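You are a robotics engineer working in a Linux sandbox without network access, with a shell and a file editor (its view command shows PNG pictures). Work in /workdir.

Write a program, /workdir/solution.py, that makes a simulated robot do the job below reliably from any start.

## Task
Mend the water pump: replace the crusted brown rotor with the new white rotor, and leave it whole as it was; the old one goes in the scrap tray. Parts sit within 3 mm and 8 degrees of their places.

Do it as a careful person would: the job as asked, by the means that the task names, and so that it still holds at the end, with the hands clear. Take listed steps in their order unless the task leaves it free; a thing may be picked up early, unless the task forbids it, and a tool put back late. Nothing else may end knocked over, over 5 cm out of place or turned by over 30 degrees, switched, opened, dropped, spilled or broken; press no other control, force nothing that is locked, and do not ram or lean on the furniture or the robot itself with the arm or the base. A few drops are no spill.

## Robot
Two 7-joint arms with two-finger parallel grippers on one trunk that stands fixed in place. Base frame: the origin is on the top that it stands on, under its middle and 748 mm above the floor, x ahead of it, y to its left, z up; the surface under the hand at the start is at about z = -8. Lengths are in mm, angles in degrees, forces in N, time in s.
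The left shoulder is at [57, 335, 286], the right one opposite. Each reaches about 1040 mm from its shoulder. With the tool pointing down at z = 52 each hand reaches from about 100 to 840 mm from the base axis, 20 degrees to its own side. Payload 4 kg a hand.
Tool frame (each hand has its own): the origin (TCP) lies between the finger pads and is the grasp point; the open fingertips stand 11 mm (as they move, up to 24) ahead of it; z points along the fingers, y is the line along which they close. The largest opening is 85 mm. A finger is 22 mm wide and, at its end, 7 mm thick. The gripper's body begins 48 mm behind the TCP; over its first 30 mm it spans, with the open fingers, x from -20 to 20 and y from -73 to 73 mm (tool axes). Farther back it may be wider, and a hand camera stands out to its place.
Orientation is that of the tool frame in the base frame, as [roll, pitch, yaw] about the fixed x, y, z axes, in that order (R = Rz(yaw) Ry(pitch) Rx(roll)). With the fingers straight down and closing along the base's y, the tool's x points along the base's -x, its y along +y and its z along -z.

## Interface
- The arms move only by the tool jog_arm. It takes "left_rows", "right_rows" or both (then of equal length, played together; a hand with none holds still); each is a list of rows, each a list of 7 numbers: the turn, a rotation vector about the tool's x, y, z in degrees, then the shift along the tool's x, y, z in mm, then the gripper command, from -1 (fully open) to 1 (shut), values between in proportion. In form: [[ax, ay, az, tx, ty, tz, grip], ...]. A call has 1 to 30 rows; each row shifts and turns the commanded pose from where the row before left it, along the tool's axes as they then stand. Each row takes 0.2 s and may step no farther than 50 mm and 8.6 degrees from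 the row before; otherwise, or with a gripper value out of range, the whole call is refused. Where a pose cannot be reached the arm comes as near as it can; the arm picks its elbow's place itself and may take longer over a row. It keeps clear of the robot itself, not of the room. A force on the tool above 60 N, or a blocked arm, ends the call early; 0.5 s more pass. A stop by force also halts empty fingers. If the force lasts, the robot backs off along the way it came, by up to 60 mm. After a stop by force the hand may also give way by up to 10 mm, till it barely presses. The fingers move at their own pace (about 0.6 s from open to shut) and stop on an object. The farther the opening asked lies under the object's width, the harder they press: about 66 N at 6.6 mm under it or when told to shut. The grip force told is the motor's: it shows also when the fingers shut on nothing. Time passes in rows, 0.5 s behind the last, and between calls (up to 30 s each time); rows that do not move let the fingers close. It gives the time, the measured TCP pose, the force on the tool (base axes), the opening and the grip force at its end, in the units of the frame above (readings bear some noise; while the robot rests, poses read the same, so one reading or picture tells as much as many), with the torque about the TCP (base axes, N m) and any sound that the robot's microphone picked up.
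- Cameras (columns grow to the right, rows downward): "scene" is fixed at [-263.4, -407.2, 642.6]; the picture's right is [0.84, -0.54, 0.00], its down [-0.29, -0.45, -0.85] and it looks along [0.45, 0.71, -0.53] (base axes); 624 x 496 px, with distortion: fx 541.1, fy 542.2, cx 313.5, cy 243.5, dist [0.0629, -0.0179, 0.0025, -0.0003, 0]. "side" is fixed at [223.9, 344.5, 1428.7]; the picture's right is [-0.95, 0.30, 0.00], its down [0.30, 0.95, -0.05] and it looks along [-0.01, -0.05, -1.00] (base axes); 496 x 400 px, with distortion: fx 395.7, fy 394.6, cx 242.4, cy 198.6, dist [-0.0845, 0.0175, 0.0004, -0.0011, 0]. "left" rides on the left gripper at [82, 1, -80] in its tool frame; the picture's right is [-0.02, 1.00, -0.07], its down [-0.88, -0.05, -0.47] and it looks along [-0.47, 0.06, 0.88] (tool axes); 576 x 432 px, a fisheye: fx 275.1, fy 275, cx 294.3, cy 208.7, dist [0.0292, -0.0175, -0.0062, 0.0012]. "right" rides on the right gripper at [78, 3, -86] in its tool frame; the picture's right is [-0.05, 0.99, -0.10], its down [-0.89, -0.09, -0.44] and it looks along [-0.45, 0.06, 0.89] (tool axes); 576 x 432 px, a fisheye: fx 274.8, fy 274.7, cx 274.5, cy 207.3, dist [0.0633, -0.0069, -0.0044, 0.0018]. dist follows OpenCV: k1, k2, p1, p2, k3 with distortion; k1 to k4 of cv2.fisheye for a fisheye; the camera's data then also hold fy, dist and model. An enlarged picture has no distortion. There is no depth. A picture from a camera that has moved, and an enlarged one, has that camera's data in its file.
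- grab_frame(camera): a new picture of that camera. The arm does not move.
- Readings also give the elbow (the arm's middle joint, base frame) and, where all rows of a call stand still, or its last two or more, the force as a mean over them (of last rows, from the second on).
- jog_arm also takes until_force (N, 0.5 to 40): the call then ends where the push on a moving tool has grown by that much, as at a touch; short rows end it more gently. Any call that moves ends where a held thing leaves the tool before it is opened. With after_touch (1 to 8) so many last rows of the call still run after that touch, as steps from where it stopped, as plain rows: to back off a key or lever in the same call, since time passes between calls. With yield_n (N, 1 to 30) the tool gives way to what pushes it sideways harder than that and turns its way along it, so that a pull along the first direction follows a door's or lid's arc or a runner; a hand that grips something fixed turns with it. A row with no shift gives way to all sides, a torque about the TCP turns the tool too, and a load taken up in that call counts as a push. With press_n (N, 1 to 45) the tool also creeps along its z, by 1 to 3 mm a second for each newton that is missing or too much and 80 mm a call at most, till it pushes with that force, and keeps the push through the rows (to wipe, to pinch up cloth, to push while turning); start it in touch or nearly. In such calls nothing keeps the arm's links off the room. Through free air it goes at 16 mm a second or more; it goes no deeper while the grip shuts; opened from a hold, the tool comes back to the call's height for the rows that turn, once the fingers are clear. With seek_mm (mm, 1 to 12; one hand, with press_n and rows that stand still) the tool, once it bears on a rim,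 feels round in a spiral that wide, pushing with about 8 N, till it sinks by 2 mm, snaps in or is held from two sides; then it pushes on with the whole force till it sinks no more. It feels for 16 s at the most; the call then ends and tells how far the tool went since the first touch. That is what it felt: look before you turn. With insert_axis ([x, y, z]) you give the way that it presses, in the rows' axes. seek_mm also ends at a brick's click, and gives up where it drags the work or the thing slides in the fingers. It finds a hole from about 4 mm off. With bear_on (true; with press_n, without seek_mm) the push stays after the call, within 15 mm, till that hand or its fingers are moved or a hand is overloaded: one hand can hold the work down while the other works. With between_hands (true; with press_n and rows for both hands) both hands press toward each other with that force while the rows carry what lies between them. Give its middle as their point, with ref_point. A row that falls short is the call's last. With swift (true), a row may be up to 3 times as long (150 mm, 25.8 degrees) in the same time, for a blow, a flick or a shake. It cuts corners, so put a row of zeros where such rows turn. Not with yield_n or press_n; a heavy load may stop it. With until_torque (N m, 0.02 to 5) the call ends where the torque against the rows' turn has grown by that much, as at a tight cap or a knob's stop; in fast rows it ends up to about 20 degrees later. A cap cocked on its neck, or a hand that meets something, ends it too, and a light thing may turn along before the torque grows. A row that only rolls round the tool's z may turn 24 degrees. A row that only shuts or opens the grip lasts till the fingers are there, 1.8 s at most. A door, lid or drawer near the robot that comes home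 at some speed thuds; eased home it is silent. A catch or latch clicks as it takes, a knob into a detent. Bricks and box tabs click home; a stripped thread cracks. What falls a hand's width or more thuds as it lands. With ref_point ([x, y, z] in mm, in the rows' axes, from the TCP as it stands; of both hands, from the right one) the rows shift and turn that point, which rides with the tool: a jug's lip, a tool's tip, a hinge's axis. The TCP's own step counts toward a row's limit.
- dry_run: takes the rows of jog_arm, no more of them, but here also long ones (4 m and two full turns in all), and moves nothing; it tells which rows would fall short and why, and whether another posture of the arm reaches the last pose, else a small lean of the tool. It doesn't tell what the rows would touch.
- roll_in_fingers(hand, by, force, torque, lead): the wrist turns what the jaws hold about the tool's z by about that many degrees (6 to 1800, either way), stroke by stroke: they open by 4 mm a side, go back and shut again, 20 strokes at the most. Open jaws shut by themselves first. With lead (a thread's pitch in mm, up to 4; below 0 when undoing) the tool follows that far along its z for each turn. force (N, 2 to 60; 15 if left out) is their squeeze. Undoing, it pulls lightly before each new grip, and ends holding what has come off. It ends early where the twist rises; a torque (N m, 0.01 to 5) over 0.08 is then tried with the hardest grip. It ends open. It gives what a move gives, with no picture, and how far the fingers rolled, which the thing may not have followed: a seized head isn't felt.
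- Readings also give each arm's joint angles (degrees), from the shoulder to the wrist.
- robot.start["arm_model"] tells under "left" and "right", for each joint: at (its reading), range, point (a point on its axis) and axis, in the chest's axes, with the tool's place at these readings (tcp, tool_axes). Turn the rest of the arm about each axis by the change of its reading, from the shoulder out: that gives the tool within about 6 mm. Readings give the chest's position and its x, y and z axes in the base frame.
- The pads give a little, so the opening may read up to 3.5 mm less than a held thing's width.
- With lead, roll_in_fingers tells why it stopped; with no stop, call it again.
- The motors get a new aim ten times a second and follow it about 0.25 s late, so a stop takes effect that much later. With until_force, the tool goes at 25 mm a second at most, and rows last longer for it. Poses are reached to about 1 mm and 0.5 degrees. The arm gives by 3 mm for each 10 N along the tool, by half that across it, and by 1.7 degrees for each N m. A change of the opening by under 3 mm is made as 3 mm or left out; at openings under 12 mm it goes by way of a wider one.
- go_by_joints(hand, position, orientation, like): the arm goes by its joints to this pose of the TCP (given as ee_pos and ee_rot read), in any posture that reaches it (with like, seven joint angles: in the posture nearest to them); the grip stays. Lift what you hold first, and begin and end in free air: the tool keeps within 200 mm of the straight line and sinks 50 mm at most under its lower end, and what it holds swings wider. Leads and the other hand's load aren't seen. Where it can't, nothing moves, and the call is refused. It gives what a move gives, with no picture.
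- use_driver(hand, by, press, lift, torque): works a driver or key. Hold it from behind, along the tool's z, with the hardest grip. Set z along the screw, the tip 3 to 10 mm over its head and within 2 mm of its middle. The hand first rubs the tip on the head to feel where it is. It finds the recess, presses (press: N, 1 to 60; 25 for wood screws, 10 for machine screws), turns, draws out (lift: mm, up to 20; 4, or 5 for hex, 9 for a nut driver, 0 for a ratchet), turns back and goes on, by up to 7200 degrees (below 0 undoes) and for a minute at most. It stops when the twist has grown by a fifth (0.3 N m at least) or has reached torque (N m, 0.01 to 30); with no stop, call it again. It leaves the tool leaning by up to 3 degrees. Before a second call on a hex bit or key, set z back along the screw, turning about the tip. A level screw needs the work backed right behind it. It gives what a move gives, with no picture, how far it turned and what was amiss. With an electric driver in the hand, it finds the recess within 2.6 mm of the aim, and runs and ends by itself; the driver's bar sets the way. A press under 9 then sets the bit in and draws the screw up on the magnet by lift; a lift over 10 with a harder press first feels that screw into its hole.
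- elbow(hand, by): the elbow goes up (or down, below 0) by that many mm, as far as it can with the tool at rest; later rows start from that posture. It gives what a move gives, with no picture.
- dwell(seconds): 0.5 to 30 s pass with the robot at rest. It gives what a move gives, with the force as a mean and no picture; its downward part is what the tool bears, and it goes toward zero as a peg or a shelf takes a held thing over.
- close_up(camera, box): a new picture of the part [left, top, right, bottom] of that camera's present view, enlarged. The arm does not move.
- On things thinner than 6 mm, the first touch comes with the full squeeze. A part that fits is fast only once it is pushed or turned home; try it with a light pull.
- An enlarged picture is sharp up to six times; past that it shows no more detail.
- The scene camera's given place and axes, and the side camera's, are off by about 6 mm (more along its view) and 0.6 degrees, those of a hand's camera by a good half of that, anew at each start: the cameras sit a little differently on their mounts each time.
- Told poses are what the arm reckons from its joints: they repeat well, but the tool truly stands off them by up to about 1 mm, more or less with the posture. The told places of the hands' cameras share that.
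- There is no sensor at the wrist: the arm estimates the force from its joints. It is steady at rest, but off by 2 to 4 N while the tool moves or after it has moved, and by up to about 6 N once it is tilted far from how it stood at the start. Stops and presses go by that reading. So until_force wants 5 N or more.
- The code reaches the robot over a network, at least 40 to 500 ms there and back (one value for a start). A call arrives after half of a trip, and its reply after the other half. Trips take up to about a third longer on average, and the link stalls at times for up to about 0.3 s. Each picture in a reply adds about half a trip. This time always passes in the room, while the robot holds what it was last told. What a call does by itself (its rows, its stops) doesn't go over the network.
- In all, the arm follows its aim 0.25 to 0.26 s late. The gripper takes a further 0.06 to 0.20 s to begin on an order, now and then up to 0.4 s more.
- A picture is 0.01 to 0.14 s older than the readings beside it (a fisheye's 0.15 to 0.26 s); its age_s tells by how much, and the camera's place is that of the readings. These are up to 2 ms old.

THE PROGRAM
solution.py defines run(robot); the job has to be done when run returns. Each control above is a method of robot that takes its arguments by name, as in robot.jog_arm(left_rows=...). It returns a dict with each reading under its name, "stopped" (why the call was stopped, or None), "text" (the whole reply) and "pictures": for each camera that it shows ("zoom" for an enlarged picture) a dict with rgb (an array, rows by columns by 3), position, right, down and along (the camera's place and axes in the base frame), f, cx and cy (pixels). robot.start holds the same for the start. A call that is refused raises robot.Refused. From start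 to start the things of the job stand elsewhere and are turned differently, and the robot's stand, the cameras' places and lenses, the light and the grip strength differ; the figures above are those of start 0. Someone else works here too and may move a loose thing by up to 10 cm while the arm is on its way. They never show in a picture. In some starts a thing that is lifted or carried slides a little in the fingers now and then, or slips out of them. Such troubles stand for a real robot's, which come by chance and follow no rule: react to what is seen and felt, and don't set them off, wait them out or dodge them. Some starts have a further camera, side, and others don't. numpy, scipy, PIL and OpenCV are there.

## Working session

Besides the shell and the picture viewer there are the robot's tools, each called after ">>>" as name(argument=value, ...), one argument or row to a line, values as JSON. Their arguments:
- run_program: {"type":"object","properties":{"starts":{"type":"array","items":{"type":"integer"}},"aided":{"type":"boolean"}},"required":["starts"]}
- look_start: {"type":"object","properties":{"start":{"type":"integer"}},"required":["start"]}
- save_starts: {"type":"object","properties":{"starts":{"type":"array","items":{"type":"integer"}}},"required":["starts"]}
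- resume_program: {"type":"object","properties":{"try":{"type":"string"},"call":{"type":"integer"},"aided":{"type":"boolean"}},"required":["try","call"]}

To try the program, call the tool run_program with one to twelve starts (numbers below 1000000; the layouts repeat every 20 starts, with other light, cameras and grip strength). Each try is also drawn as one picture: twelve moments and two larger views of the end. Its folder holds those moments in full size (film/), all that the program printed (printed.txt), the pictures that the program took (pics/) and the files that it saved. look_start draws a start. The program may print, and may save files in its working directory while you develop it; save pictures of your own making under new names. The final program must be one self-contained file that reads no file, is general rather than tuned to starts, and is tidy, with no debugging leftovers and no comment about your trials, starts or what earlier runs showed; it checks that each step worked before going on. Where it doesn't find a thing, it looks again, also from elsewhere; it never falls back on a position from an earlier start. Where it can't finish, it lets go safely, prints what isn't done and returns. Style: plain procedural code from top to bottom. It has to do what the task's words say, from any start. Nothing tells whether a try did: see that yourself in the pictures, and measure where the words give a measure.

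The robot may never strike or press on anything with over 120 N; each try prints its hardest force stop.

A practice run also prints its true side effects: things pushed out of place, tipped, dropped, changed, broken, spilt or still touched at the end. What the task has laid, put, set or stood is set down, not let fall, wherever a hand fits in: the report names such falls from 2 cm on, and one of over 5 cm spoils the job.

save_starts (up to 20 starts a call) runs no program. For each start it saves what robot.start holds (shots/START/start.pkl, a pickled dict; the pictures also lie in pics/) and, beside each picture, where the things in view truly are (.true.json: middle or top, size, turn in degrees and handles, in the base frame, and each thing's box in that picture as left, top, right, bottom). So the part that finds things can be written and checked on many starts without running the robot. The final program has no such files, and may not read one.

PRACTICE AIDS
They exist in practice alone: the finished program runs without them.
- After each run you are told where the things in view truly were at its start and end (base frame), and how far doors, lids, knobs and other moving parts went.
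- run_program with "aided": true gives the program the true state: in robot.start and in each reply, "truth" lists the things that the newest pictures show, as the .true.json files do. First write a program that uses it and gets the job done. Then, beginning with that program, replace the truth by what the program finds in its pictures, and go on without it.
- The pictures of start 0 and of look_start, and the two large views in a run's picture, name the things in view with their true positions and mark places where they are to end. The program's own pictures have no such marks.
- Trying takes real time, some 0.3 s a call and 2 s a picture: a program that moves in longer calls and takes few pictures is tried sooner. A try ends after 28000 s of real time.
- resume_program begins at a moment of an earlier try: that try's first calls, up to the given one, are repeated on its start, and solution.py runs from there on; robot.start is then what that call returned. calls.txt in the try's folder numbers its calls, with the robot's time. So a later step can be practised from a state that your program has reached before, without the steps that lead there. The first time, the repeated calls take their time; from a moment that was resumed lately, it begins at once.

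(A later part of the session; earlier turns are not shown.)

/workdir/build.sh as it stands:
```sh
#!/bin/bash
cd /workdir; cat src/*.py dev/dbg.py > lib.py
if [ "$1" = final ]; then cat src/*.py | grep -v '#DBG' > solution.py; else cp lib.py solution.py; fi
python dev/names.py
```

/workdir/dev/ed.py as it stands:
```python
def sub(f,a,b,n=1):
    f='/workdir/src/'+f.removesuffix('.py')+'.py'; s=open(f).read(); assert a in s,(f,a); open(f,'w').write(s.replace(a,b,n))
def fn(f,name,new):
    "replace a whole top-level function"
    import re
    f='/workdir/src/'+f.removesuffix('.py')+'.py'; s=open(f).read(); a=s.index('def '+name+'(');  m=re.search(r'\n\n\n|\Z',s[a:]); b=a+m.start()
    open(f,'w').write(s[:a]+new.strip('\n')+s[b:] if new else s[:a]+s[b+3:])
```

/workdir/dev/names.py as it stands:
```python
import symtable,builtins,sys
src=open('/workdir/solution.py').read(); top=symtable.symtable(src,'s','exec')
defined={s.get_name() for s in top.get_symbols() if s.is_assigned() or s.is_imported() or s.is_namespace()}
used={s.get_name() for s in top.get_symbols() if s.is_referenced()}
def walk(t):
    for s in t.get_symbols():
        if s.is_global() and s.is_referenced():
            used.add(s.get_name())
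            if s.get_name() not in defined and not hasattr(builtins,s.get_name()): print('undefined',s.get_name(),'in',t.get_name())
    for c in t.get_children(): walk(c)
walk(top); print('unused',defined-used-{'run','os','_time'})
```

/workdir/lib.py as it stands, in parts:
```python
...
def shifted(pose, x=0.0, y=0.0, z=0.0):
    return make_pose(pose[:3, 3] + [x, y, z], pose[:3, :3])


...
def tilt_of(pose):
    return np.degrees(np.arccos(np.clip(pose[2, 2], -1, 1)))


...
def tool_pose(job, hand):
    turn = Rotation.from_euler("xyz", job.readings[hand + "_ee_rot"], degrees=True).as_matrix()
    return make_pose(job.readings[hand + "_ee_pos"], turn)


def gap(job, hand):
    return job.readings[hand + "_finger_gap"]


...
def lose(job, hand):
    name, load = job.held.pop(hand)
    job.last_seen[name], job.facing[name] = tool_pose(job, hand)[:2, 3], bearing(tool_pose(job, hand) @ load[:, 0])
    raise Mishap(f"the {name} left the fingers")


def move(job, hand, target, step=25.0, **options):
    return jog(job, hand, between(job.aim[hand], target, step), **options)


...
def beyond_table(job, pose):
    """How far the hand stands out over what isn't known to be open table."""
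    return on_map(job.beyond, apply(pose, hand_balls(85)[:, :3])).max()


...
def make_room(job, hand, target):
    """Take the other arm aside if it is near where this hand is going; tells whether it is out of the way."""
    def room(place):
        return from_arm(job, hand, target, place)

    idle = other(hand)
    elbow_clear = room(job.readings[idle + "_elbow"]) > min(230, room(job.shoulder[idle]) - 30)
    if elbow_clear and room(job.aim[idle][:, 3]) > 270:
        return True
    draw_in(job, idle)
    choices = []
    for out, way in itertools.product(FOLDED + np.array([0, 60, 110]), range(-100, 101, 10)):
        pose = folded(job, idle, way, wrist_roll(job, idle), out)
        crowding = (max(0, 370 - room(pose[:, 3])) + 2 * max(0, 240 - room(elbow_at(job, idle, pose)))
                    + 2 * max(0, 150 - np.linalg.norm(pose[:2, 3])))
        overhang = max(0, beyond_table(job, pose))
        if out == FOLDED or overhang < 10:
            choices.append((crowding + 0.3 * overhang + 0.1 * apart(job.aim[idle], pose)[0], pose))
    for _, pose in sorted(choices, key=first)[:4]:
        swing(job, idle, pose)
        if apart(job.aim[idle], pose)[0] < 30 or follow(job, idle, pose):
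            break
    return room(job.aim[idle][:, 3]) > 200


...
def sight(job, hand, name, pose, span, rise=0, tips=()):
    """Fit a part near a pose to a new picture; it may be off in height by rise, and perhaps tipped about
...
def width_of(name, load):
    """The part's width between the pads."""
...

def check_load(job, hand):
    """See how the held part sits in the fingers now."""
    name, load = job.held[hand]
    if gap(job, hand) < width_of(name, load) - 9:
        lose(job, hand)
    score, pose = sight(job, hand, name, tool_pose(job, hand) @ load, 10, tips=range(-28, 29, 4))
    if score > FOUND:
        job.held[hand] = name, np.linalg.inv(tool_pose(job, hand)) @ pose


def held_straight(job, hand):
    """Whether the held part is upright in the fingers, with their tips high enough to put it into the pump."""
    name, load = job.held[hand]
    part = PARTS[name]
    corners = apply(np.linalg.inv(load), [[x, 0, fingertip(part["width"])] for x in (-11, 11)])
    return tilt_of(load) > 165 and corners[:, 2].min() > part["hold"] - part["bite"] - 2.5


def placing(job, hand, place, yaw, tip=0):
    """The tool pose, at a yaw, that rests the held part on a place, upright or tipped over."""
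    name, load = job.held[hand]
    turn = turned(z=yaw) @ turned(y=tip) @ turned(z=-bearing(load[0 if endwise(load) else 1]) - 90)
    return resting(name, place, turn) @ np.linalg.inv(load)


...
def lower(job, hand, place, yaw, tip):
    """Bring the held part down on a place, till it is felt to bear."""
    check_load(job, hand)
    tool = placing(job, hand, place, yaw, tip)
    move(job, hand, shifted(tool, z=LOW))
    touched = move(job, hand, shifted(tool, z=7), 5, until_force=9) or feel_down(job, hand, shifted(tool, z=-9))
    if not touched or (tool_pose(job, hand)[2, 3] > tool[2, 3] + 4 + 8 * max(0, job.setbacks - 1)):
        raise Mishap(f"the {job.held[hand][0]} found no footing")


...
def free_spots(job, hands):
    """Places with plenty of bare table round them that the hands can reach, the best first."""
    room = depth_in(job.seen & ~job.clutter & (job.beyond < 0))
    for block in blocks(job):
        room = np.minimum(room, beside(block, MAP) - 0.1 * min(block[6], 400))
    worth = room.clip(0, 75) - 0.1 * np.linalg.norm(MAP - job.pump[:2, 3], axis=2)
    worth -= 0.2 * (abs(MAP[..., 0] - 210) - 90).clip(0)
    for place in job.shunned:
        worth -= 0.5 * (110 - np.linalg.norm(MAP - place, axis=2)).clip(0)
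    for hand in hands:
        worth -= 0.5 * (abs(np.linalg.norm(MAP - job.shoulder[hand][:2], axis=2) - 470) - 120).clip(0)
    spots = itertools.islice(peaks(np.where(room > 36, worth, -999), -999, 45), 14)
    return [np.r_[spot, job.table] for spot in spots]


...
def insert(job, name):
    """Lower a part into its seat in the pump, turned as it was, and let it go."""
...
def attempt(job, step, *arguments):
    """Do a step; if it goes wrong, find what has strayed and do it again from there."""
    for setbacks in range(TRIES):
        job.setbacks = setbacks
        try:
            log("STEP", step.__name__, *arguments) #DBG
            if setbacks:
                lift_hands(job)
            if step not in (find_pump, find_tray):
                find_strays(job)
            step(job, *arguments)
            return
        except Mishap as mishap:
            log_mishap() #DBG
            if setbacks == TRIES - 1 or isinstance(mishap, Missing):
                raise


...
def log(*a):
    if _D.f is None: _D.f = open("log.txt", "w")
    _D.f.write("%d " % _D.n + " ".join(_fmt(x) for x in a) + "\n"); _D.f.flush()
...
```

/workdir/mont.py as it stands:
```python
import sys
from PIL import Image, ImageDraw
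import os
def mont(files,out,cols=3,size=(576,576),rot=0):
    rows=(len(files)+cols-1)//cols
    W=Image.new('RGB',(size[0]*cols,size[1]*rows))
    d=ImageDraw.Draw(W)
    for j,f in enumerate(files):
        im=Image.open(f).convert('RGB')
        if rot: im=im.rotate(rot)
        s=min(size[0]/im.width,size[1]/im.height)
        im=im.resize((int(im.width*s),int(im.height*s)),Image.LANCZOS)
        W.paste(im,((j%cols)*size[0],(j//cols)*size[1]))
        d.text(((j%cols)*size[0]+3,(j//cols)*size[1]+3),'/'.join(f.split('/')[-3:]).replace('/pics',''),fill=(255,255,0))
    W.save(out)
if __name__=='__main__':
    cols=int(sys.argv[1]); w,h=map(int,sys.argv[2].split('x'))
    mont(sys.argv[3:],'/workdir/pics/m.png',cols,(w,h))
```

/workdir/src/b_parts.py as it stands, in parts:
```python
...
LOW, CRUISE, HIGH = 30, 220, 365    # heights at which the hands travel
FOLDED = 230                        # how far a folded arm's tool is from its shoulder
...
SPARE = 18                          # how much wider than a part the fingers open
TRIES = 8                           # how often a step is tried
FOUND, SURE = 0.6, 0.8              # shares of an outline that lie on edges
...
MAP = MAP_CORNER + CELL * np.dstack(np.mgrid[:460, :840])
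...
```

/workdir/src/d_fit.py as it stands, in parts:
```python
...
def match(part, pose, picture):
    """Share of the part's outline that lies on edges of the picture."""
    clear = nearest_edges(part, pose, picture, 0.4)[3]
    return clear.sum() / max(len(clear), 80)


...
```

View /workdir/runs/031_start214/film.png

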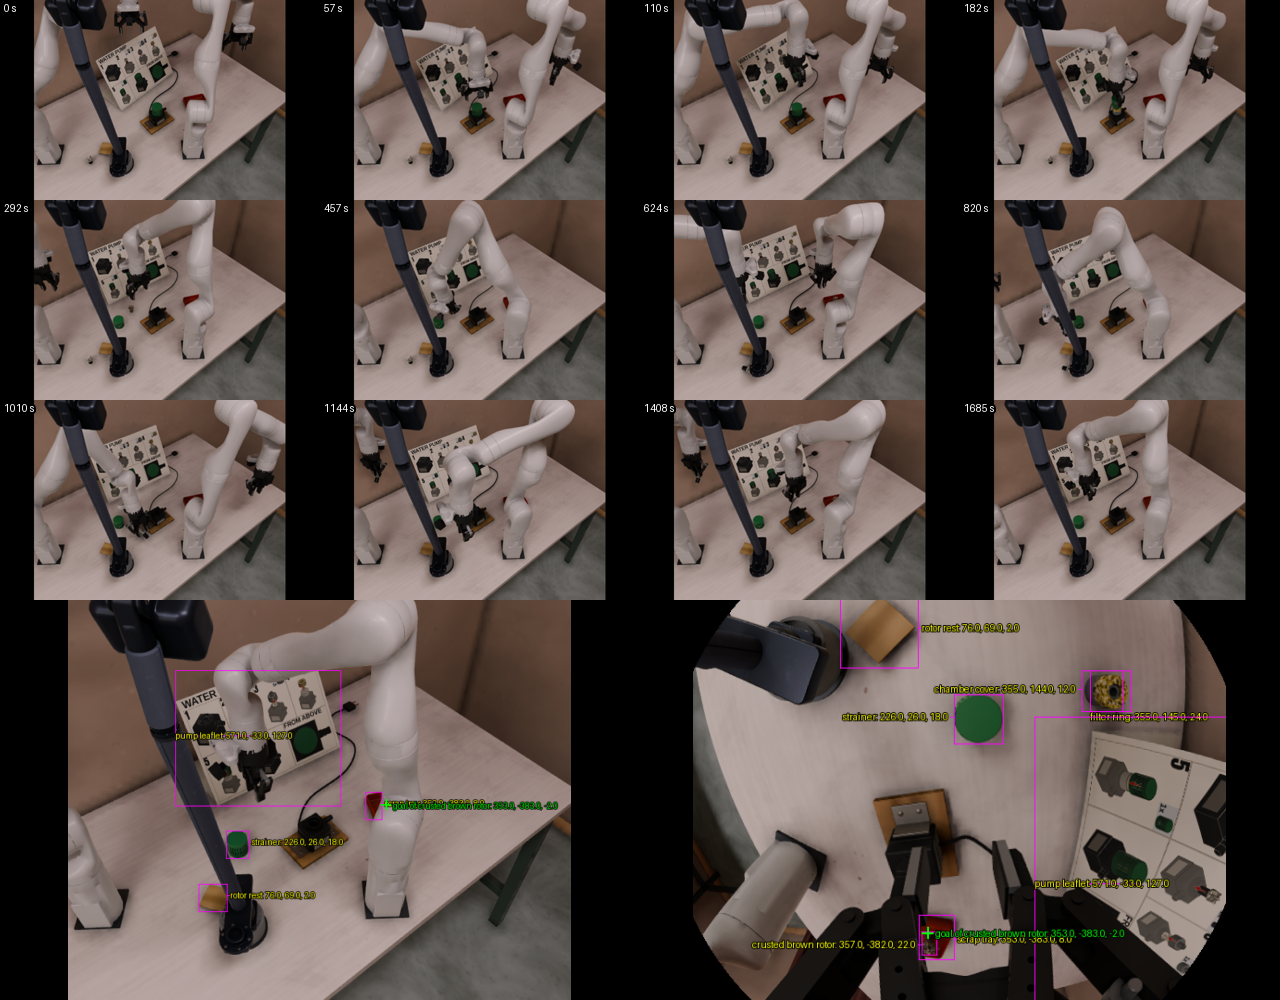

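```bash
cd /workdir && ./L 031_start214 370 410 140 | grep -v "tipped" | cut -c1-150; echo ...; ./L 031_start214 455 508 130 | grep -v "tipped\|identify"
```

```text
371   . jog r t770 16 <108.9 -105.3 220.4 y78 t179.9> g12.8 q3=-4 q7=0 e4 
372   . go_ r t776 0 <208.0 -506.0 220.0 y-51 t179.9> g12.8 q3=6 q7=-1 e8 
374   . jog r t779 7 <278.8 -590.6 220.1 y-51 t179.9> g12.8 q3=0 q7=-0 e5 
375   . go_ l t785 0 <85.7 101.7 219.4 y-89 t179.9> g42.8 q3=-2 q7=6 e4 
377   . jog l t787 15 <85.9 102.8 282.8 y-89 t179.1> g42.8 q3=-2 q7=6 e2 stopped in row 4 (left hand): the arm was blocked (upper arm on som
378   . jog l t788 2 <85.0 101.1 219.2 y-89 t179.7> g42.8 q3=-3 q7=6 e3 
378 MISHAP stopped in row 4 (left hand): the arm was blocked (upper arm on something outside)
378 STEP close_pump
379   . go_ l t794 0 <276.0 408.5 219.6 y14 t179.8> g42.8 q3=6 q7=5 e9 
381   . jog r t796 7 <208.0 -506.0 220.5 y-51 t179.9> g12.8 q3=0 q7=-0 e6 
382   . go_ r t803 0 <85.6 -101.2 219.9 y102 t180.0> g12.8 q3=-1 q7=19 e4 
382 no way right <105.3 73.5 304.0 y102 t180.0>
382 no way right <105.3 73.5 304.0 y72 t180.0>
382 no way right <105.3 73.5 304.0 y132 t180.0>
382 no way right <105.3 73.5 304.0 y162 t180.0>
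384   . jog r t807 11 <195.3 73.9 304.1 y102 t179.9> g12.8 q3=10 q7=34 e10 
386 fit115 identify new rotor 0.74 <-16.2 84.7 3.6 y179 t80.4> d [-5.2 5.7 9.6]
388   . jog r t814 7 <102.0 63.4 117.4 y103 t179.8> g12.8 q3=6 q7=23 e8 
389 fit116 inspect new rotor 0.76 <-16.3 84.8 3.9 y-179 t80.4> d [-0.1 0.1 0.3]
389 fit117 leaning new rotor 0.74 <-16.0 85.0 4.2 y-180 t80.5> d [0.1 0.3 0.6]
391   . jog r t822 6 <27.2 76.5 117.2 y78 t165.1> g12.8 q3=10 q7=-6 e22 
392   . jog r t824 6 <-17.0 83.5 78.4 y64 t156.0> g12.8 q3=11 q7=-15 e28 
393   . jog r t825 1 <-17.1 83.4 78.5 y64 t156.1> g36.0 q3=11 q7=-15 e28 
394 fit118 sight new rotor 0.75 <-16.5 85.3 3.9 y179 t80.4> d [-0.3 0.5 -0.0]
395   . jog r t827 2 <-16.9 84.9 78.2 y63 t156.1> g36.0 q3=10 q7=-15 e27 
396   . jog r t831 12 <-16.9 85.4 23.2 y63 t156.1> g36.0 q3=9 q7=-13 e24 
397   . jog r t832 1 <-16.9 85.5 23.4 y63 t156.1> g36.0 q3=9 q7=-13 e25 
398 fit120 sight new rotor 0.71 <-15.8 86.8 3.9 y177 t80.4> d [0.7 1.4 -0.0]
399   . jog r t834 2 <-17.0 81.8 23.0 y63 t157.9> g36.0 q3=9 q7=-13 e25 
400   . jog r t835 2 <-17.9 82.2 24.3 y63 t158.6> g36.0 q3=9 q7=-13 e25 
401   . jog r t836 1 <-17.9 82.3 24.2 y63 t158.6> g18.8 q3=9 q7=-13 e25 
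402   . jog r t838 7 <-18.0 82.7 39.3 y63 t158.6> g18.8 q3=9 q7=-14 e25 
403   . jog r t840 5 <-18.4 82.7 73.5 y63 t158.7> g18.8 q3=11 q7=-15 e29 
405   . jog r t847 13 <179.2 -35.1 58.4 y20 t157.2> g20.0 q3=22 q7=-7 e63 
406 fit122 sight new rotor 0.26 <183.3 -31.1 38.2 y133 t81.4> d [2.9 3.8 -0.0]
407   . jog r t849 1 <179.5 -34.8 53.5 y20 t157.1> g19.6 q3=21 q7=-6 e63 
408   . jog r t851 5 <179.2 -34.2 42.6 y20 t157.1> g19.6 q3=20 q7=-6 e62 UF
408 MISHAP the new rotor found no footing
408 STEP close_pump
409   . jog r t853 7 <178.7 -35.2 98.3 y20 t157.1> g19.6 q3=22 q7=-11 e59 

...
455   . go_ l t942 0 <-18.2 -154.3 98.6 y159 t129.9> g42.8 q3=-22 q7=132 e77 
456   . jog l t943 4 <-23.1 -152.8 99.0 y158 t152.2> g42.8 q3=-15 q7=124 e54 
457   . go_ l t944 0 <-23.2 -152.8 99.1 y158 t152.2> g42.8 q3=-17 q7=123 e58 
458   . jog l t946 3 <-29.6 -149.2 98.7 y157 t174.4> g42.8 q3=-7 q7=106 e26 
459   . jog l t948 3 <-35.5 -147.1 98.2 y155 t163.4> g42.8 q3=-31 q7=58 e102 
459 go_by_joints refused
460   . jog l t951 3 <-37.4 -146.3 98.3 y155 t156.0> g42.8 q3=-52 q7=40 e183 
461 fit134 sight new rotor 0.93 <-30.1 -149.6 -6.0 y125 t0.0> d [-0.1 0.4 0.0]
462   . jog l t955 12 <-37.9 -145.6 42.9 y154 t156.0> g42.8 q3=-48 q7=35 e184 
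463   . jog l t956 1 <-37.7 -145.7 43.4 y155 t156.0> g42.8 q3=-48 q7=35 e184 
464 fit135 sight new rotor 0.86 <-30.2 -149.8 -6.0 y125 t0.0> d [-0.1 -0.1 0.0]
465   . jog l t959 2 <-37.7 -146.3 43.4 y155 t156.0> g42.8 q3=-48 q7=35 e184 
466   . jog l t960 1 <-37.8 -146.4 43.6 y155 t156.0> g28.1 q3=-48 q7=35 e184 
467   . jog l t962 7 <-37.8 -146.8 60.1 y155 t156.0> g28.1 q3=-49 q7=37 e183 
468   . jog l t964 5 <-38.0 -146.1 92.7 y155 t156.0> g28.1 q3=-51 q7=40 e180 
469   . jog l t967 3 <-37.4 -146.2 159.7 y155 t156.0> g28.1 q3=-55 q7=47 e176 
469 go_by_joints refused
471   . jog l t971 14 <1.7 -137.7 319.8 y-135 t156.1> g28.1 q3=-44 q7=16 e98 
472   . go_ l t974 0 <1.7 -137.4 320.1 y-135 t155.7> g28.1 q3=2 q7=33 e3 
473   . jog l t976 15 <28.4 -132.9 319.8 y-89 t156.0> g12.8 q3=8 q7=-1 e10 stopped in row 8 (left hand): the held thing left the t
473 MISHAP the new rotor left the fingers
473 STEP close_pump
475   . jog l t979 4 <73.6 -132.3 320.3 y-93 t173.9> g12.8 q3=8 q7=7 e9 
476   . jog l t980 3 <88.4 -133.1 303.7 y-94 t179.9> g12.8 q3=7 q7=10 e7 
480   . jog l t988 11 <152.9 -103.8 118.1 y-78 t179.8> g12.8 q3=9 q7=6 e18 
481 fit138 inspect new rotor 0.76 <134.5 -120.0 4.5 y-26 t80.0> d [-0.5 -0.5 0.5]
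481 fit139 leaning new rotor 0.77 <134.5 -120.1 4.7 y-26 t79.8> d [-0.5 -0.6 0.7]
482   . go_ l t994 0 <152.6 -103.3 118.0 y-78 t179.9> g12.8 q3=-1 q7=-0 e9 
484   . jog l t1000 21 <162.1 -95.4 84.0 y42 t163.9> g12.8 q3=16 q7=-71 e40 
485   . jog l t1001 1 <161.8 -95.4 83.8 y42 t163.9> g42.8 q3=16 q7=-71 e40 
486 fit140 sight new rotor 0.90 <136.1 -118.3 4.5 y-28 t80.0> d [1.7 1.7 0.0]
487   . jog l t1004 2 <163.0 -93.6 84.6 y41 t163.8> g42.8 q3=15 q7=-70 e37 
488   . jog l t1006 11 <163.5 -93.6 28.4 y41 t163.9> g42.8 q3=8 q7=-61 e21 
489   . jog l t1007 1 <163.5 -93.8 28.9 y42 t163.8> g42.8 q3=8 q7=-61 e22 
490 fit142 sight new rotor 0.76 <137.0 -117.7 4.5 y-27 t80.0> d [0.8 0.5 -0.0]
491   . jog l t1010 2 <162.5 -93.3 27.2 y42 t163.1> g42.8 q3=7 q7=-59 e18 
492   . jog l t1011 2 <161.2 -94.1 27.0 y41 t162.8> g42.8 q3=6 q7=-58 e14 
493   . jog l t1012 2 <161.9 -93.4 26.8 y42 t162.8> g42.8 q3=7 q7=-59 e15 
494   . jog l t1013 1 <161.9 -93.4 27.0 y42 t162.8> g28.1 q3=7 q7=-59 e15 
495   . jog l t1016 7 <161.9 -93.9 43.1 y42 t162.7> g15.6 q3=9 q7=-62 e21 
496   . jog l t1018 5 <162.0 -93.2 75.5 y42 t162.8> g15.6 q3=13 q7=-67 e30 
497   .dry left hand would fall short: row 15, 18, 19, 20 (row 15: the arm would meet the robot's body; short by 13.0 mm and 6.0 d
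498   .dry left hand would fall short: row 15, 17, 19, 20 (row 15: the arm would meet the robot's body; short by 12.0 mm and 3.0 d
499   .dry left hand would fall short: row 14, 16 (row 14: the arm would meet the robot's body; short by 13.0 mm and 6.0 degrees; 
499 no way left <-43.6 -137.7 69.7 y0 t116.1>
500   .dry left hand would fall short: row 13, 14 (row 13: the arm would meet the robot's body; short by 16.0 mm and 6.0 degrees; 
501   .dry left hand would fall short: row 13, 14 (row 13: the arm would meet the robot's body; short by 20.0 mm and 4.0 degrees; 
502   .dry left hand would fall short: row 12, 13 (row 12: the arm would meet the robot's body; short by 16.0 mm and 6.0 degrees; 
502 no way left <-42.6 -143.7 69.7 y20 t116.1>
504   . jog l t1025 14 <165.6 -108.9 105.9 y-33 t169.4> g15.6 q3=15 q7=-45 e33 
505   . jog l t1028 14 <93.7 -126.1 106.0 y-115 t139.6> g15.6 q3=-32 q7=-3 e105 
506   . go_ l t1034 0 <93.3 -125.5 106.1 y-115 t139.3> g15.6 q3=-60 q7=94 e230 
507   . jog l t1038 14 <-9.2 -137.4 69.2 y-179 t116.2> g15.6 q3=-50 q7=120 e214 
507 MISHAP the new rotor left the fingers
507 STEP close_pump
508   . jog l t1040 7 <-8.4 -136.9 124.2 y-179 t116.3> g15.6 q3=-53 q7=116 e215 
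```

```bash
cd /workdir && cat > dev/grasps.py <<'E'
import sys,glob,re
for pre in sys.argv[1:]:
  for d in sorted(glob.glob(f'/workdir/runs/{pre}_*')):
    try: L=open(d+'/log.txt').read().splitlines()
    except: continue
    out=[];name='';prev={}
    for l in L:
        m=re.match(r'\d+ fit\d+ \w+ ([a-z ]+) \d',l)
        if m: name=m.group(1)
        m=re.match(r'\d+ +\. jog (\w) t(\d+) (\d+) <.*> .* g([\d.]+)',l)
        if m:
            h,g,n=m.group(1),float(m.group(4)),int(m.group(3))
            if n==1 and h in prev and 11<prev[h]-g<23 and g>15: out.append(h.upper()+name[0])
            prev[h]=g
        if 'MISHAP' in l: out.append('!'+('L' if 'left the' in l else 'S' if 'slid' in l else 'M' if "isn't where" in l else '?'))
    print(d.split('/')[-1],' '.join(out))
E
python dev/grasps.py 030 031; ./L 031_start234 100 112 150
```

```text
030_start194 Ln Ls Lc Lc Lo Ro Rn Ln Lc Ls
030_start200 Rn Rs Rc Rc Ro Ln Rn Rc Rs
030_start201 Rn Rs Rc Rc Ro Lo Rn Rn Rc Rs !S Rs
030_start202 Rn Rs Rc Rc Ro Lo Rn Rc !M Rs
030_start203 Rn Rs Rc Rc Ro !M Rn !L Rn Rn Rc Rs
030_start204 Ln Ls Lc Lc Lo Ln Lc Ls
030_start205 Rn Rs Rc Rc Ro Rn Rc !M Rs
030_start206 Rn Rs Rc Rc Ro Lo Rn Rc Rs
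030_start207 Rn Rs Rc Rc Ro Lo Rn Rc Rs
030_start208 Rn Rs Rc Rc Ro Rn Rn Rc Rs
030_start209 Ln Ls Lc Lc Lo Ro Ln Lc Ls
030_start210 Rn Rs Rc Rc Ro Lo Rn Rn Rc Rs
031_start211 Ln Ls Lc Lc Lo Ro Ln Lc Ls
031_start212 Rn Rs Rc Rc Ro Lo Rn Rc Rs
031_start213 Rn Rs Rc Rc Ro Rn Rn Rc Rs
031_start214 Ln Ls Lc Lc Lo Ro !L Ro !? Ro Rn !L !? Rn !? Ln Ln !L Ln !L !? !? !?
031_start215 Rn Rs Rc Rc Ro Lo Rn Rc Rs
031_start216 Rn Rs Rc Rc Ro Lo Rn !L Rn Rc Rs
031_start217 Rn Rs Rc Rc Ro Ln Rn Rc Rs
031_start218 Rn Rs Rc Rc Ro Rn Rc Rs
031_start219 Rn Rs Rc Rc Ro Lo Rn Rc Rs
031_start234 Ln Ls Lc !? Lc Lo Ro Rn Ln Lc Ls
031_start237 Rn Rs Rc Rc Ro Ln Rn Rc Rs
031_start238 Rn Rs Rc Rc Ro Rn Rc Rs
100   . jog l t173 1 <241.6 -170.5 96.8 y-70 t179.8> g62.9 q3=1 q7=0 e4 
101 fit24 sight cover with the ring 0.95 <241.3 -170.4 71.6 y-51 t0.0> d [0.2 -0.5 0.0]
102   . jog l t175 2 <241.8 -170.5 98.0 y-70 t179.8> g62.9 q3=0 q7=1 e5 
103   . jog l t176 1 <241.0 -169.7 97.9 y-70 t179.7> g43.1 q3=1 q7=0 e4 
104   . jog l t178 7 <241.0 -169.7 113.7 y-70 t179.6> g43.1 q3=1 q7=0 e5  heard: pop
105   . jog l t180 3 <241.2 -169.8 135.0 y-70 t179.6> g42.8 q3=0 q7=0 e5 
107   . jog l t185 16 <367.6 164.8 55.2 y-20 t179.6> g42.8 q3=11 q7=4 e26 
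108 fit25 sight cover with the ring 0.48 <366.0 165.5 28.9 y-1 t0.1> d [-2.3 0.9 0.0]
108 fit26 tipped cover with the ring 0.91 <367.9 164.7 32.6 y-1 t0.2> d [-0.4 0.1 3.7]
109   . jog l t187 1 <368.1 163.8 46.8 y-20 t179.3> g42.8 q3=11 q7=4 e25 
110   . jog l t189 5 <368.5 163.0 36.2 y-21 t177.9> g42.8 q3=10 q7=4 e24 UF
110 MISHAP the cover with the ring found no footing
110 STEP open_pump
111   . jog l t191 7 <368.5 163.0 92.5 y-21 t178.0> g42.8 q3=14 q7=1 e27 
```

```bash
cd /workdir && ls runs/031_start234/map* runs/031_start214/map* | tr '\n' ' '; python mont.py 1 840x460 $(ls runs/031_start234/map* | tail -1) $(ls runs/031_start214/map4* | tail -1); ./L 031_start214 545 551 170; ./L 031_start214 598 604 170; grep MISHAP runs/031_start214/log.txt | tail -5 | cut -c1-150
```

```text
runs/031_start214/map051.png runs/031_start214/map072.png runs/031_start214/map186.png runs/031_start214/map309.png runs/031_start214/map319.png runs/031_start214/map333.png runs/031_start214/map348.png runs/031_start214/map364.png runs/031_start214/map385.png runs/031_start214/map477.png runs/031_start214/map517.png runs/031_start214/map538.png runs/031_start214/map555.png runs/031_start214/map579.png runs/031_start214/map585.png runs/031_start214/map591.png runs/031_start214/map598.png runs/031_start214/map609.png runs/031_start214/map635.png runs/031_start214/map647.png runs/031_start214/map658.png runs/031_start214/map671.png runs/031_start214/map690.png runs/031_start214/map702.png runs/031_start214/map713.png runs/031_start214/map734.png runs/031_start214/map745.png runs/031_start214/map758.png runs/031_start214/map776.png runs/031_start234/map052.png runs/031_start234/map065.png 548   . jog l t1132 12 <396.1 320.3 214.5 y-18 t174.5> g15.2 q3=32 q7=16 e27 
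549   . jog l t1133 3 <392.1 312.5 217.7 y-18 t177.9> g15.2 q3=34 q7=21 e28 stopped in row 3 (left hand): the force on the tool passed its limit at 67 N (the readings are
550   . jog l t1134 1 <396.4 319.8 214.4 y-19 t174.6> g15.2 q3=34 q7=17 e30 
550 MISHAP stopped in row 3 (left hand): the force on the tool passed its limit at 67 N (the readings are from after the stop)
550 STEP close_pump
551   . jog r t1136 1 <-45.2 -112.0 303.5 y116 t180.0> g36.0 q3=-58 q7=30 e152 

600   . go_ l t1238 0 <395.6 317.0 211.8 y-19 t174.8> g14.8 q3=24 q7=15 e19 stopped (left hand): the arm was blocked (upper arm on something outside)
602   . jog l t1240 6 <397.2 333.6 216.8 y-19 t171.8> g14.8 q3=25 q7=14 e12 stopped in row 5 (left hand): the force on the tool passed its limit at 66 N (the readings are
603   . jog l t1242 1 <395.1 314.3 213.3 y-19 t174.9> g14.8 q3=24 q7=14 e19 stopped in row 1 (left hand): the arm was blocked (upper arm on something outside)
603 MISHAP stopped in row 5 (left hand): the force on the tool passed its limit at 66 N (the readings are from after the stop)
603 STEP close_pump

473 MISHAP the new rotor left the fingers
507 MISHAP the new rotor left the fingers
550 MISHAP stopped in row 3 (left hand): the force on the tool passed its limit at 67 N (the readings are from after the stop); the commanded pose is 
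603 MISHAP stopped in row 5 (left hand): the force on the tool passed its limit at 66 N (the readings are from after the stop); the commanded pose is 
789 MISHAP stopped in row 7 (left hand): the arm was blocked (hand on something outside); the commanded pose is now the measured one
```

View /workdir/pics/m.png

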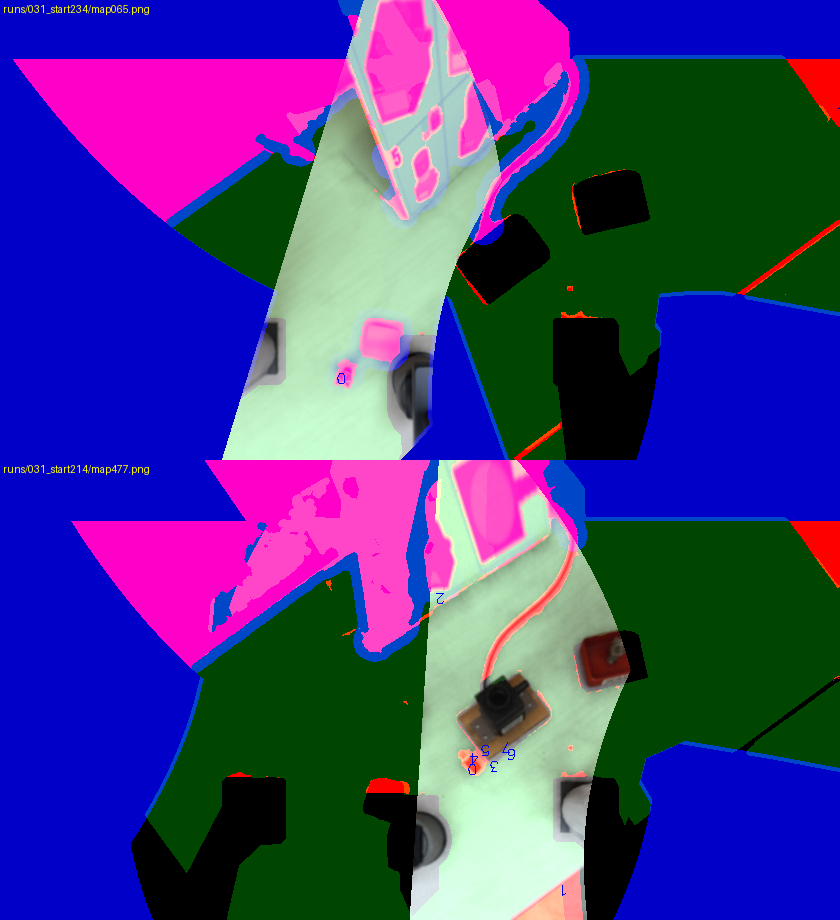

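```bash
cd /workdir && cat > /tmp/p.py <<'E'
import sys; sys.path.insert(0,'/workdir/dev')
from ed import *
fn('i_task','check_load','''
def check_load(job, hand):
    """See how the held part sits in the fingers now; tells whether that could be made out."""
    name, load = job.held[hand]
    if gap(job, hand) < max(job.opening[hand], 0) + 0.9:
        lose(job, hand)
    score, pose = sight(job, hand, name, tool_pose(job, hand) @ load, 10, tips=range(-28, 29, 4))
    if score > FOUND:
        job.held[hand] = name, np.linalg.inv(tool_pose(job, hand)) @ pose
    return score > FOUND


def held_firmly(job, hand):
    """Whether the fingers are as far apart as the held part is wide."""
    return abs(gap(job, hand) - width_of(*job.held[hand])) < 4.5
''')
sub('i_task','''    return tilt_of(load) > 165 and corners''','''    return held_firmly(job, hand) and tilt_of(load) > 165 and corners''')
sub('i_task','''    check_load(job, hand)
    tool = placing(job, hand, place, yaw, tip)
    move(job, hand, shifted(tool, z=LOW))
''','''    slack = (4 if check_load(job, hand) else 22) + 8 * max(0, job.setbacks - 1)
    tool = placing(job, hand, place, yaw, tip)
    move(job, hand, shifted(tool, z=LOW))
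''')
sub('i_task','''(tool_pose(job, hand)[2, 3] > tool[2, 3] + 4 + 8 * max(0, job.setbacks - 1)):''','''tool_pose(job, hand)[2, 3] > tool[2, 3] + slack:''')
sub('i_task','''    worth -= 0.2 * (abs(MAP[..., 0] - 210) - 90).clip(0)
''','''    worth -= 0.2 * (MAP[..., 0] - 300).clip(0) + 0.5 * (110 - MAP[..., 0]).clip(0)
''')
sub('e_motion','''        overhang = max(0, beyond_table(job, pose))
        if out == FOLDED or overhang < 10:
            choices.append((crowding + 0.3 * overhang + ''','''        overhang = beyond_table(job, pose)
        if out == FOLDED or overhang < -15:
            choices.append((crowding + 0.3 * max(0, overhang) + ''')
sub('b_parts','TRIES = 8 ','TRIES = 12')
sub('i_task','job.setbacks = setbacks\n','job.setbacks = min(setbacks, 5)\n')
E
python /tmp/p.py && ./build.sh && awk 'length>120 {print FILENAME": "FNR": "$0}' src/*.py | grep -v DBG; grep -h "left the tool" runs/03[01]*/log.txt runs/02[2-8]*/log.txt | grep -o " g[0-9.]* " | sort | uniq -c | sort -k1nr | head -20; grep -ho " g1[23]\.[0-9] " runs/03[01]*/log.txt runs/02[2-8]*/log.txt | sort | uniq -c
```

```text
unused set()
      6  g12.8 
      2  g13.2 
      2  g13.3 
      2  g13.7 
      2  g14.4 
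      2  g16.1 
      2  g23.9 
      2  g40.0 
      1  g11.0 
      1  g12.2 
      1  g12.3 
      1  g12.4 
      1  g12.5 
      1  g12.7 
      1  g12.9 
      1  g13.1 
      1  g14.3 
      1  g20.8 
      1  g21.6 
      1  g23.1 
     99  g12.0 
     16  g12.1 
    265  g12.2 
      7  g12.3 
    143  g12.4 
     54  g12.5 
      2  g12.6 
     39  g12.7 
    147  g12.8 
    191  g12.9 
     26  g13.0 
     93  g13.1 
    115  g13.2 
     64  g13.3 
      8  g13.5 
     89  g13.6 
    192  g13.7 
```

```bash
cd /workdir && sed -i 's/max(job.opening\[hand\], 0) + 0.9/job.opening[hand] + 1.6/' src/i_task.py && ./build.sh
```

```text
unused set()
```

>>> run_program(
  starts=[220,221,222,223,224,225,226,227,228,229,230,231],
)

```text
start 220: the program ran to its end; ended at 428 s after 215 calls; force stops 0; side effects: pump rotor old was dropped, not set down; picture: runs/032_start220/film.png
truly, at the start (base frame, mm): new white rotor middle [86.0, 566.0, 16.0], turned 37.0 degrees; filter ring middle [244.0, 227.0, 100.0], turned -83.0 degrees; chamber cover middle [244.0, 227.0, 88.0], turned -83.0 degrees; strainer middle [244.0, 227.0, 90.0], turned -83.0 degrees; pump scrap top [319.0, -64.0, -4.0], turned -98.0 degrees; scrap tray middle [319.0, -64.0, 5.0], turned -98.0 degrees; rotor rest middle [243.0, 513.0, 0.0], turned -77.0 degrees; pump leaflet middle [556.0, 346.0, 130.0], turned -78.0 degrees
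truly, at the end (base frame, mm): new white rotor middle [86.0, 566.0, 16.0], turned 37.0 degrees; filter ring middle [165.0, 8.0, 22.0], turned -75.0 degrees; chamber cover middle [165.0, 8.0, 10.0], turned -75.0 degrees; strainer middle [8.0, 109.0, 18.0], turned 139.0 degrees; crusted brown rotor middle [244.0, 102.0, 5.0], turned -123.0 degrees; pump scrap top [319.0, -64.0, -4.0], turned -98.0 degrees; scrap tray middle [319.0, -64.0, 5.0], turned -98.0 degrees; rotor rest middle [243.0, 513.0, 0.0], turned -77.0 degrees; pump leaflet middle [556.0, 346.0, 130.0], turned -78.0 degrees
Stopped, as no hand can get at the old rotor. Not done: the old rotor isn't in the scrap tray; the new rotor isn't fitted; the cover with the ring isn't fitted; the strainer isn't fitted.
calls 215 t 427.0 | mishaps 158:old rotor L 185:no hand can get at old rotor 188:no hand can get at old rotor 191:no hand can get at old rotor 194:no hand can get at old rotor 197:no hand can get at old rotor 200:no hand can get at old rotor 203:no hand can get at old rotor 206:no hand can get at old rotor

start 221: the program ran to its end; ended at 431 s after 271 calls; force stops 0; side effects: none; picture: runs/032_start221/film.png
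truly, at the start (base frame, mm): new white rotor middle [165.0, 297.0, 21.0], turned -136.0 degrees; filter ring middle [274.0, 106.0, 105.0], turned -101.0 degrees; chamber cover middle [274.0, 106.0, 93.0], turned -101.0 degrees; strainer middle [274.0, 106.0, 95.0], turned -101.0 degrees; pump scrap top [122.0, -123.0, 1.0], turned -71.0 degrees; pump leaflet middle [545.0, 52.0, 126.0], turned -99.0 degrees; rotor rest middle [347.0, 389.0, 5.0], turned -103.0 degrees
truly, at the end (base frame, mm): new white rotor middle [274.0, 106.0, 71.0], turned -99.0 degrees; filter ring middle [274.0, 106.0, 105.0], turned -101.0 degrees; chamber cover middle [274.0, 106.0, 93.0], turned -101.0 degrees; strainer middle [274.0, 106.0, 95.0], turned -100.0 degrees; crusted brown rotor middle [123.0, -119.0, 25.0], turned -80.0 degrees; pump scrap top [122.0, -123.0, 1.0], turned -71.0 degrees; scrap tray middle [122.0, -123.0, 11.0], turned -71.0 degrees
The pump is mended and the old rotor is in the scrap tray.
calls 271 t 431.1 | mishaps 175:new rotor isn't where it was

start 222: the program ran to its end; ended at 403 s after 268 calls; force stops 0; side effects: none; picture: runs/032_start222/film.png
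truly, at the start (base frame, mm): new white rotor middle [188.0, 296.0, 22.0], turned 156.0 degrees; filter ring middle [209.0, 118.0, 106.0], turned -89.0 degrees; chamber cover middle [209.0, 118.0, 94.0], turned -89.0 degrees; strainer middle [209.0, 118.0, 96.0], turned -89.0 degrees; pump scrap top [206.0, -155.0, 2.0], turned -78.0 degrees; pump leaflet middle [496.0, 53.0, 131.0], turned -82.0 degrees; scrap tray middle [206.0, -155.0, 13.0], turned -78.0 degrees; rotor rest middle [224.0, 459.0, 6.0], turned -89.0 degrees
truly, at the end (base frame, mm): new white rotor middle [208.0, 119.0, 72.0], turned -150.0 degrees; filter ring middle [209.0, 118.0, 106.0], turned -90.0 degrees; chamber cover middle [209.0, 118.0, 94.0], turned -90.0 degrees; strainer middle [209.0, 118.0, 96.0], turned -89.0 degrees; crusted brown rotor middle [207.0, -154.0, 26.0], turned -140.0 degrees; pump scrap top [206.0, -155.0, 2.0], turned -78.0 degrees; rotor rest middle [224.0, 459.0, 6.0], turned -89.0 degrees; scrap tray middle [206.0, -155.0, 13.0], turned -78.0 degrees; pump leaflet middle [496.0, 53.0, 131.0], turned -82.0 degrees
The pump is mended and the old rotor is in the scrap tray.
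calls 268 t 403.2 | mishaps

start 223: the program ran to its end; ended at 368 s after 210 calls; force stops 0; side effects: none; picture: runs/032_start223/film.png
truly, at the start (base frame, mm): new white rotor middle [247.0, 204.0, 17.0], turned 140.0 degrees; filter ring middle [211.0, 98.0, 101.0], turned -97.0 degrees; chamber cover middle [211.0, 98.0, 89.0], turned -97.0 degrees; strainer middle [211.0, 98.0, 91.0], turned -97.0 degrees; pump scrap top [220.0, -134.0, -3.0], turned -78.0 degrees; pump leaflet middle [494.0, 125.0, 137.0], turned -90.0 degrees; rotor rest middle [197.0, 427.0, 1.0], turned -126.0 degrees; scrap tray middle [220.0, -134.0, 6.0], turned -78.0 degrees
truly, at the end (base frame, mm): new white rotor middle [210.0, 98.0, 67.0], turned 144.0 degrees; filter ring middle [211.0, 97.0, 102.0], turned -102.0 degrees; chamber cover middle [211.0, 98.0, 90.0], turned -96.0 degrees; strainer middle [211.0, 98.0, 91.0], turned -96.0 degrees; crusted brown rotor middle [222.0, -131.0, 21.0], turned -140.0 degrees; pump scrap top [220.0, -134.0, -3.0], turned -78.0 degrees; rotor rest middle [197.0, 427.0, 1.0], turned -126.0 degrees; scrap tray middle [220.0, -134.0, 6.0], turned -78.0 degrees; pump leaflet middle [494.0, 125.0, 137.0], turned -90.0 degrees
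The pump is mended and the old rotor is in the scrap tray.
calls 210 t 367.2 | mishaps 189:strainer doesn't go in

start 224: the program ran to its end; ended at 375 s after 199 calls; force stops 0; side effects: none; picture: runs/032_start224/film.png
truly, at the start (base frame, mm): new white rotor middle [260.0, 73.0, 15.0], turned -145.0 degrees; filter ring middle [254.0, -65.0, 99.0], turned -75.0 degrees; chamber cover middle [254.0, -65.0, 87.0], turned -75.0 degrees; strainer middle [254.0, -65.0, 89.0], turned -75.0 degrees; pump scrap top [204.0, -301.0, -6.0], turned -105.0 degrees; pump leaflet middle [550.0, -61.0, 128.0], turned -60.0 degrees
truly, at the end (base frame, mm): new white rotor middle [255.0, -66.0, 65.0], turned 168.0 degrees; filter ring middle [254.0, -65.0, 99.0], turned -76.0 degrees; chamber cover middle [254.0, -65.0, 87.0], turned -76.0 degrees; strainer middle [254.0, -65.0, 89.0], turned -75.0 degrees; crusted brown rotor middle [208.0, -303.0, 18.0], turned -80.0 degrees; pump scrap top [204.0, -301.0, -6.0], turned -105.0 degrees; scrap tray middle [204.0, -301.0, 4.0], turned -105.0 degrees; pump leaflet middle [554.0, -63.0, 128.0], turned -60.0 degrees
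The pump is mended and the old rotor is in the scrap tray.
calls 199 t 373.9 | mishaps

start 225: the program ran to its end; ended at 334 s after 192 calls; force stops 0; side effects: none; picture: runs/032_start225/film.png
truly, at the start (base frame, mm): new white rotor middle [153.0, 148.0, 21.0], turned -27.0 degrees; filter ring middle [220.0, 191.0, 105.0], turned -79.0 degrees; chamber cover middle [220.0, 191.0, 93.0], turned -79.0 degrees; strainer middle [220.0, 191.0, 95.0], turned -79.0 degrees; pump scrap top [173.0, -35.0, 1.0], turned -48.0 degrees; pump leaflet middle [476.0, 222.0, 139.0], turned -69.0 degrees; scrap tray middle [173.0, -35.0, 11.0], turned -48.0 degrees; rotor rest middle [102.0, 484.0, 5.0], turned -132.0 degrees
truly, at the end (base frame, mm): new white rotor middle [220.0, 191.0, 71.0], turned 42.0 degrees; filter ring middle [220.0, 192.0, 105.0], turned -79.0 degrees; chamber cover middle [220.0, 191.0, 93.0], turned -79.0 degrees; strainer middle [220.0, 191.0, 95.0], turned -79.0 degrees; crusted brown rotor middle [173.0, -33.0, 25.0], turned -120.0 degrees; pump scrap top [173.0, -34.0, 1.0], turned -48.0 degrees; rotor rest middle [102.0, 484.0, 5.0], turned -132.0 degrees; scrap tray middle [173.0, -34.0, 11.0], turned -48.0 degrees; pump leaflet middle [476.0, 222.0, 139.0], turned -69.0 degrees
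The pump is mended and the old rotor is in the scrap tray.
calls 192 t 333.7 | mishaps

start 226: the program ran to its end; ended at 471 s after 282 calls; force stops 0; side effects: none; picture: runs/032_start226/film.png
truly, at the start (base frame, mm): 
truly, at the end (base frame, mm): new white rotor middle [223.0, 120.0, 66.0], turned -147.0 degrees; filter ring middle [223.0, 120.0, 100.0], turned -88.0 degrees; chamber cover middle [223.0, 120.0, 88.0], turned -88.0 degrees; strainer middle [223.0, 120.0, 90.0], turned -89.0 degrees; crusted brown rotor middle [209.0, -204.0, 20.0], turned -140.0 degrees; pump scrap top [206.0, -206.0, -4.0], turned -108.0 degrees; scrap tray middle [206.0, -206.0, 5.0], turned -108.0 degrees
The pump is mended and the old rotor is in the scrap tray.
calls 282 t 470.6 | mishaps 226:strainer isn't where it was

start 227: the program ran to its end; ended at 415 s after 259 calls; force stops 0; side effects: none; picture: runs/032_start227/film.png
truly, at the start (base frame, mm): new white rotor middle [190.0, 245.0, 19.0], turned -93.0 degrees; strainer middle [199.0, 104.0, 93.0], turned -90.0 degrees; pump scrap top [231.0, -178.0, -1.0], turned -73.0 degrees; pump leaflet middle [514.0, 63.0, 125.0], turned -80.0 degrees; scrap tray middle [231.0, -178.0, 10.0], turned -73.0 degrees
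truly, at the end (base frame, mm): new white rotor middle [199.0, 103.0, 69.0], turned -87.0 degrees; filter ring middle [199.0, 104.0, 103.0], turned -90.0 degrees; chamber cover middle [199.0, 104.0, 91.0], turned -90.0 degrees; strainer middle [199.0, 104.0, 93.0], turned -90.0 degrees; crusted brown rotor middle [233.0, -177.0, 23.0], turned -140.0 degrees; pump scrap top [231.0, -179.0, -1.0], turned -73.0 degrees; scrap tray middle [231.0, -179.0, 10.0], turned -73.0 degrees; rotor rest middle [180.0, 352.0, 3.0], turned -105.0 degrees; pump leaflet middle [514.0, 63.0, 125.0], turned -80.0 degrees
The pump is mended and the old rotor is in the scrap tray.
calls 259 t 415.1 | mishaps

start 228: the program ran to its end; ended at 326 s after 226 calls; force stops 0; side effects: none; picture: runs/032_start228/film.png
truly, at the start (base frame, mm): new white rotor middle [148.0, 251.0, 22.0], turned 31.0 degrees; filter ring middle [212.0, 263.0, 106.0], turned -82.0 degrees; chamber cover middle [212.0, 263.0, 94.0], turned -82.0 degrees; strainer middle [212.0, 263.0, 96.0], turned -82.0 degrees; pump scrap top [136.0, -65.0, 1.0], turned -122.0 degrees; pump leaflet middle [448.0, 355.0, 140.0], turned -74.0 degrees; scrap tray middle [136.0, -65.0, 11.0], turned -122.0 degrees
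truly, at the end (base frame, mm): new white rotor middle [212.0, 263.0, 72.0], turned 159.0 degrees; filter ring middle [212.0, 263.0, 106.0], turned -81.0 degrees; chamber cover middle [212.0, 263.0, 94.0], turned -81.0 degrees; strainer middle [212.0, 263.0, 96.0], turned -83.0 degrees; crusted brown rotor middle [136.0, -64.0, 25.0], turned -80.0 degrees; pump scrap top [136.0, -65.0, 1.0], turned -122.0 degrees; rotor rest middle [112.0, 583.0, 6.0], turned -42.0 degrees; scrap tray middle [136.0, -65.0, 11.0], turned -122.0 degrees
The pump is mended and the old rotor is in the scrap tray.
calls 226 t 326.0 | mishaps 126:new rotor doesn't show between fingers

start 229: the program ran to its end; ended at 380 s after 261 calls; force stops 0; side effects: none; picture: runs/032_start229/film.png
truly, at the start (base frame, mm): new white rotor middle [261.0, 63.0, 16.0], turned 61.0 degrees; filter ring middle [167.0, -94.0, 101.0], turned -77.0 degrees; chamber cover middle [167.0, -94.0, 89.0], turned -77.0 degrees; strainer middle [167.0, -94.0, 91.0], turned -77.0 degrees; pump scrap top [243.0, -393.0, -4.0], turned -135.0 degrees; pump leaflet middle [482.0, -113.0, 133.0], turned -70.0 degrees; scrap tray middle [243.0, -393.0, 6.0], turned -135.0 degrees
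truly, at the end (base frame, mm): 
The pump is mended and the old rotor is in the scrap tray.
calls 261 t 379.9 | mishaps

start 230: the program ran to its end; ended at 570 s after 347 calls; force stops 0; side effects: none; picture: runs/032_start230/film.png
truly, at the start (base frame, mm): new white rotor middle [150.0, 269.0, 20.0], turned 102.0 degrees; filter ring middle [201.0, 130.0, 105.0], turned -78.0 degrees; chamber cover middle [201.0, 130.0, 93.0], turned -78.0 degrees; strainer middle [201.0, 130.0, 95.0], turned -78.0 degrees; pump scrap top [193.0, -214.0, 1.0], turned -50.0 degrees; pump leaflet middle [475.0, 229.0, 138.0], turned -80.0 degrees; rotor rest middle [164.0, 473.0, 4.0], turned -98.0 degrees; scrap tray middle [193.0, -214.0, 11.0], turned -50.0 degrees
truly, at the end (base frame, mm): new white rotor middle [201.0, 130.0, 70.0], turned 105.0 degrees; filter ring middle [201.0, 130.0, 105.0], turned -78.0 degrees; chamber cover middle [201.0, 130.0, 93.0], turned -78.0 degrees; strainer middle [201.0, 130.0, 95.0], turned -77.0 degrees; crusted brown rotor middle [195.0, -212.0, 25.0], turned -20.0 degrees; pump scrap top [193.0, -214.0, 1.0], turned -50.0 degrees; scrap tray middle [193.0, -214.0, 11.0], turned -50.0 degrees
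The pump is mended and the old rotor is in the scrap tray.
calls 347 t 569.6 | mishaps 185:new rotor L 200:fingers met something on their way to new  206:fingers met something on their way to new  225:new rotor L

start 231: the program ran to its end; ended at 403 s after 254 calls; force stops 0; side effects: none; picture: runs/032_start231/film.png
truly, at the start (base frame, mm): new white rotor middle [235.0, -76.0, 22.0], turned 156.0 degrees; filter ring middle [250.0, -278.0, 106.0], turned -81.0 degrees; chamber cover middle [250.0, -278.0, 94.0], turned -81.0 degrees; strainer middle [250.0, -278.0, 96.0], turned -81.0 degrees; pump scrap top [279.0, -564.0, 2.0], turned -108.0 degrees; pump leaflet middle [465.0, -182.0, 140.0], turned -65.0 degrees; scrap tray middle [279.0, -564.0, 12.0], turned -108.0 degrees
truly, at the end (base frame, mm): new white rotor middle [250.0, -278.0, 72.0], turned 162.0 degrees; filter ring middle [250.0, -279.0, 106.0], turned -81.0 degrees; chamber cover middle [250.0, -278.0, 94.0], turned -81.0 degrees; strainer middle [250.0, -278.0, 96.0], turned -81.0 degrees; crusted brown rotor middle [286.0, -560.0, 26.0], turned -160.0 degrees; pump scrap top [279.0, -564.0, 2.0], turned -108.0 degrees; rotor rest middle [226.0, 55.0, 6.0], turned -137.0 degrees; scrap tray middle [279.0, -564.0, 12.0], turned -108.0 degrees; pump leaflet middle [465.0, -182.0, 140.0], turned -65.0 degrees
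The pump is mended and the old rotor is in the scrap tray.
calls 254 t 402.2 | mishaps
```

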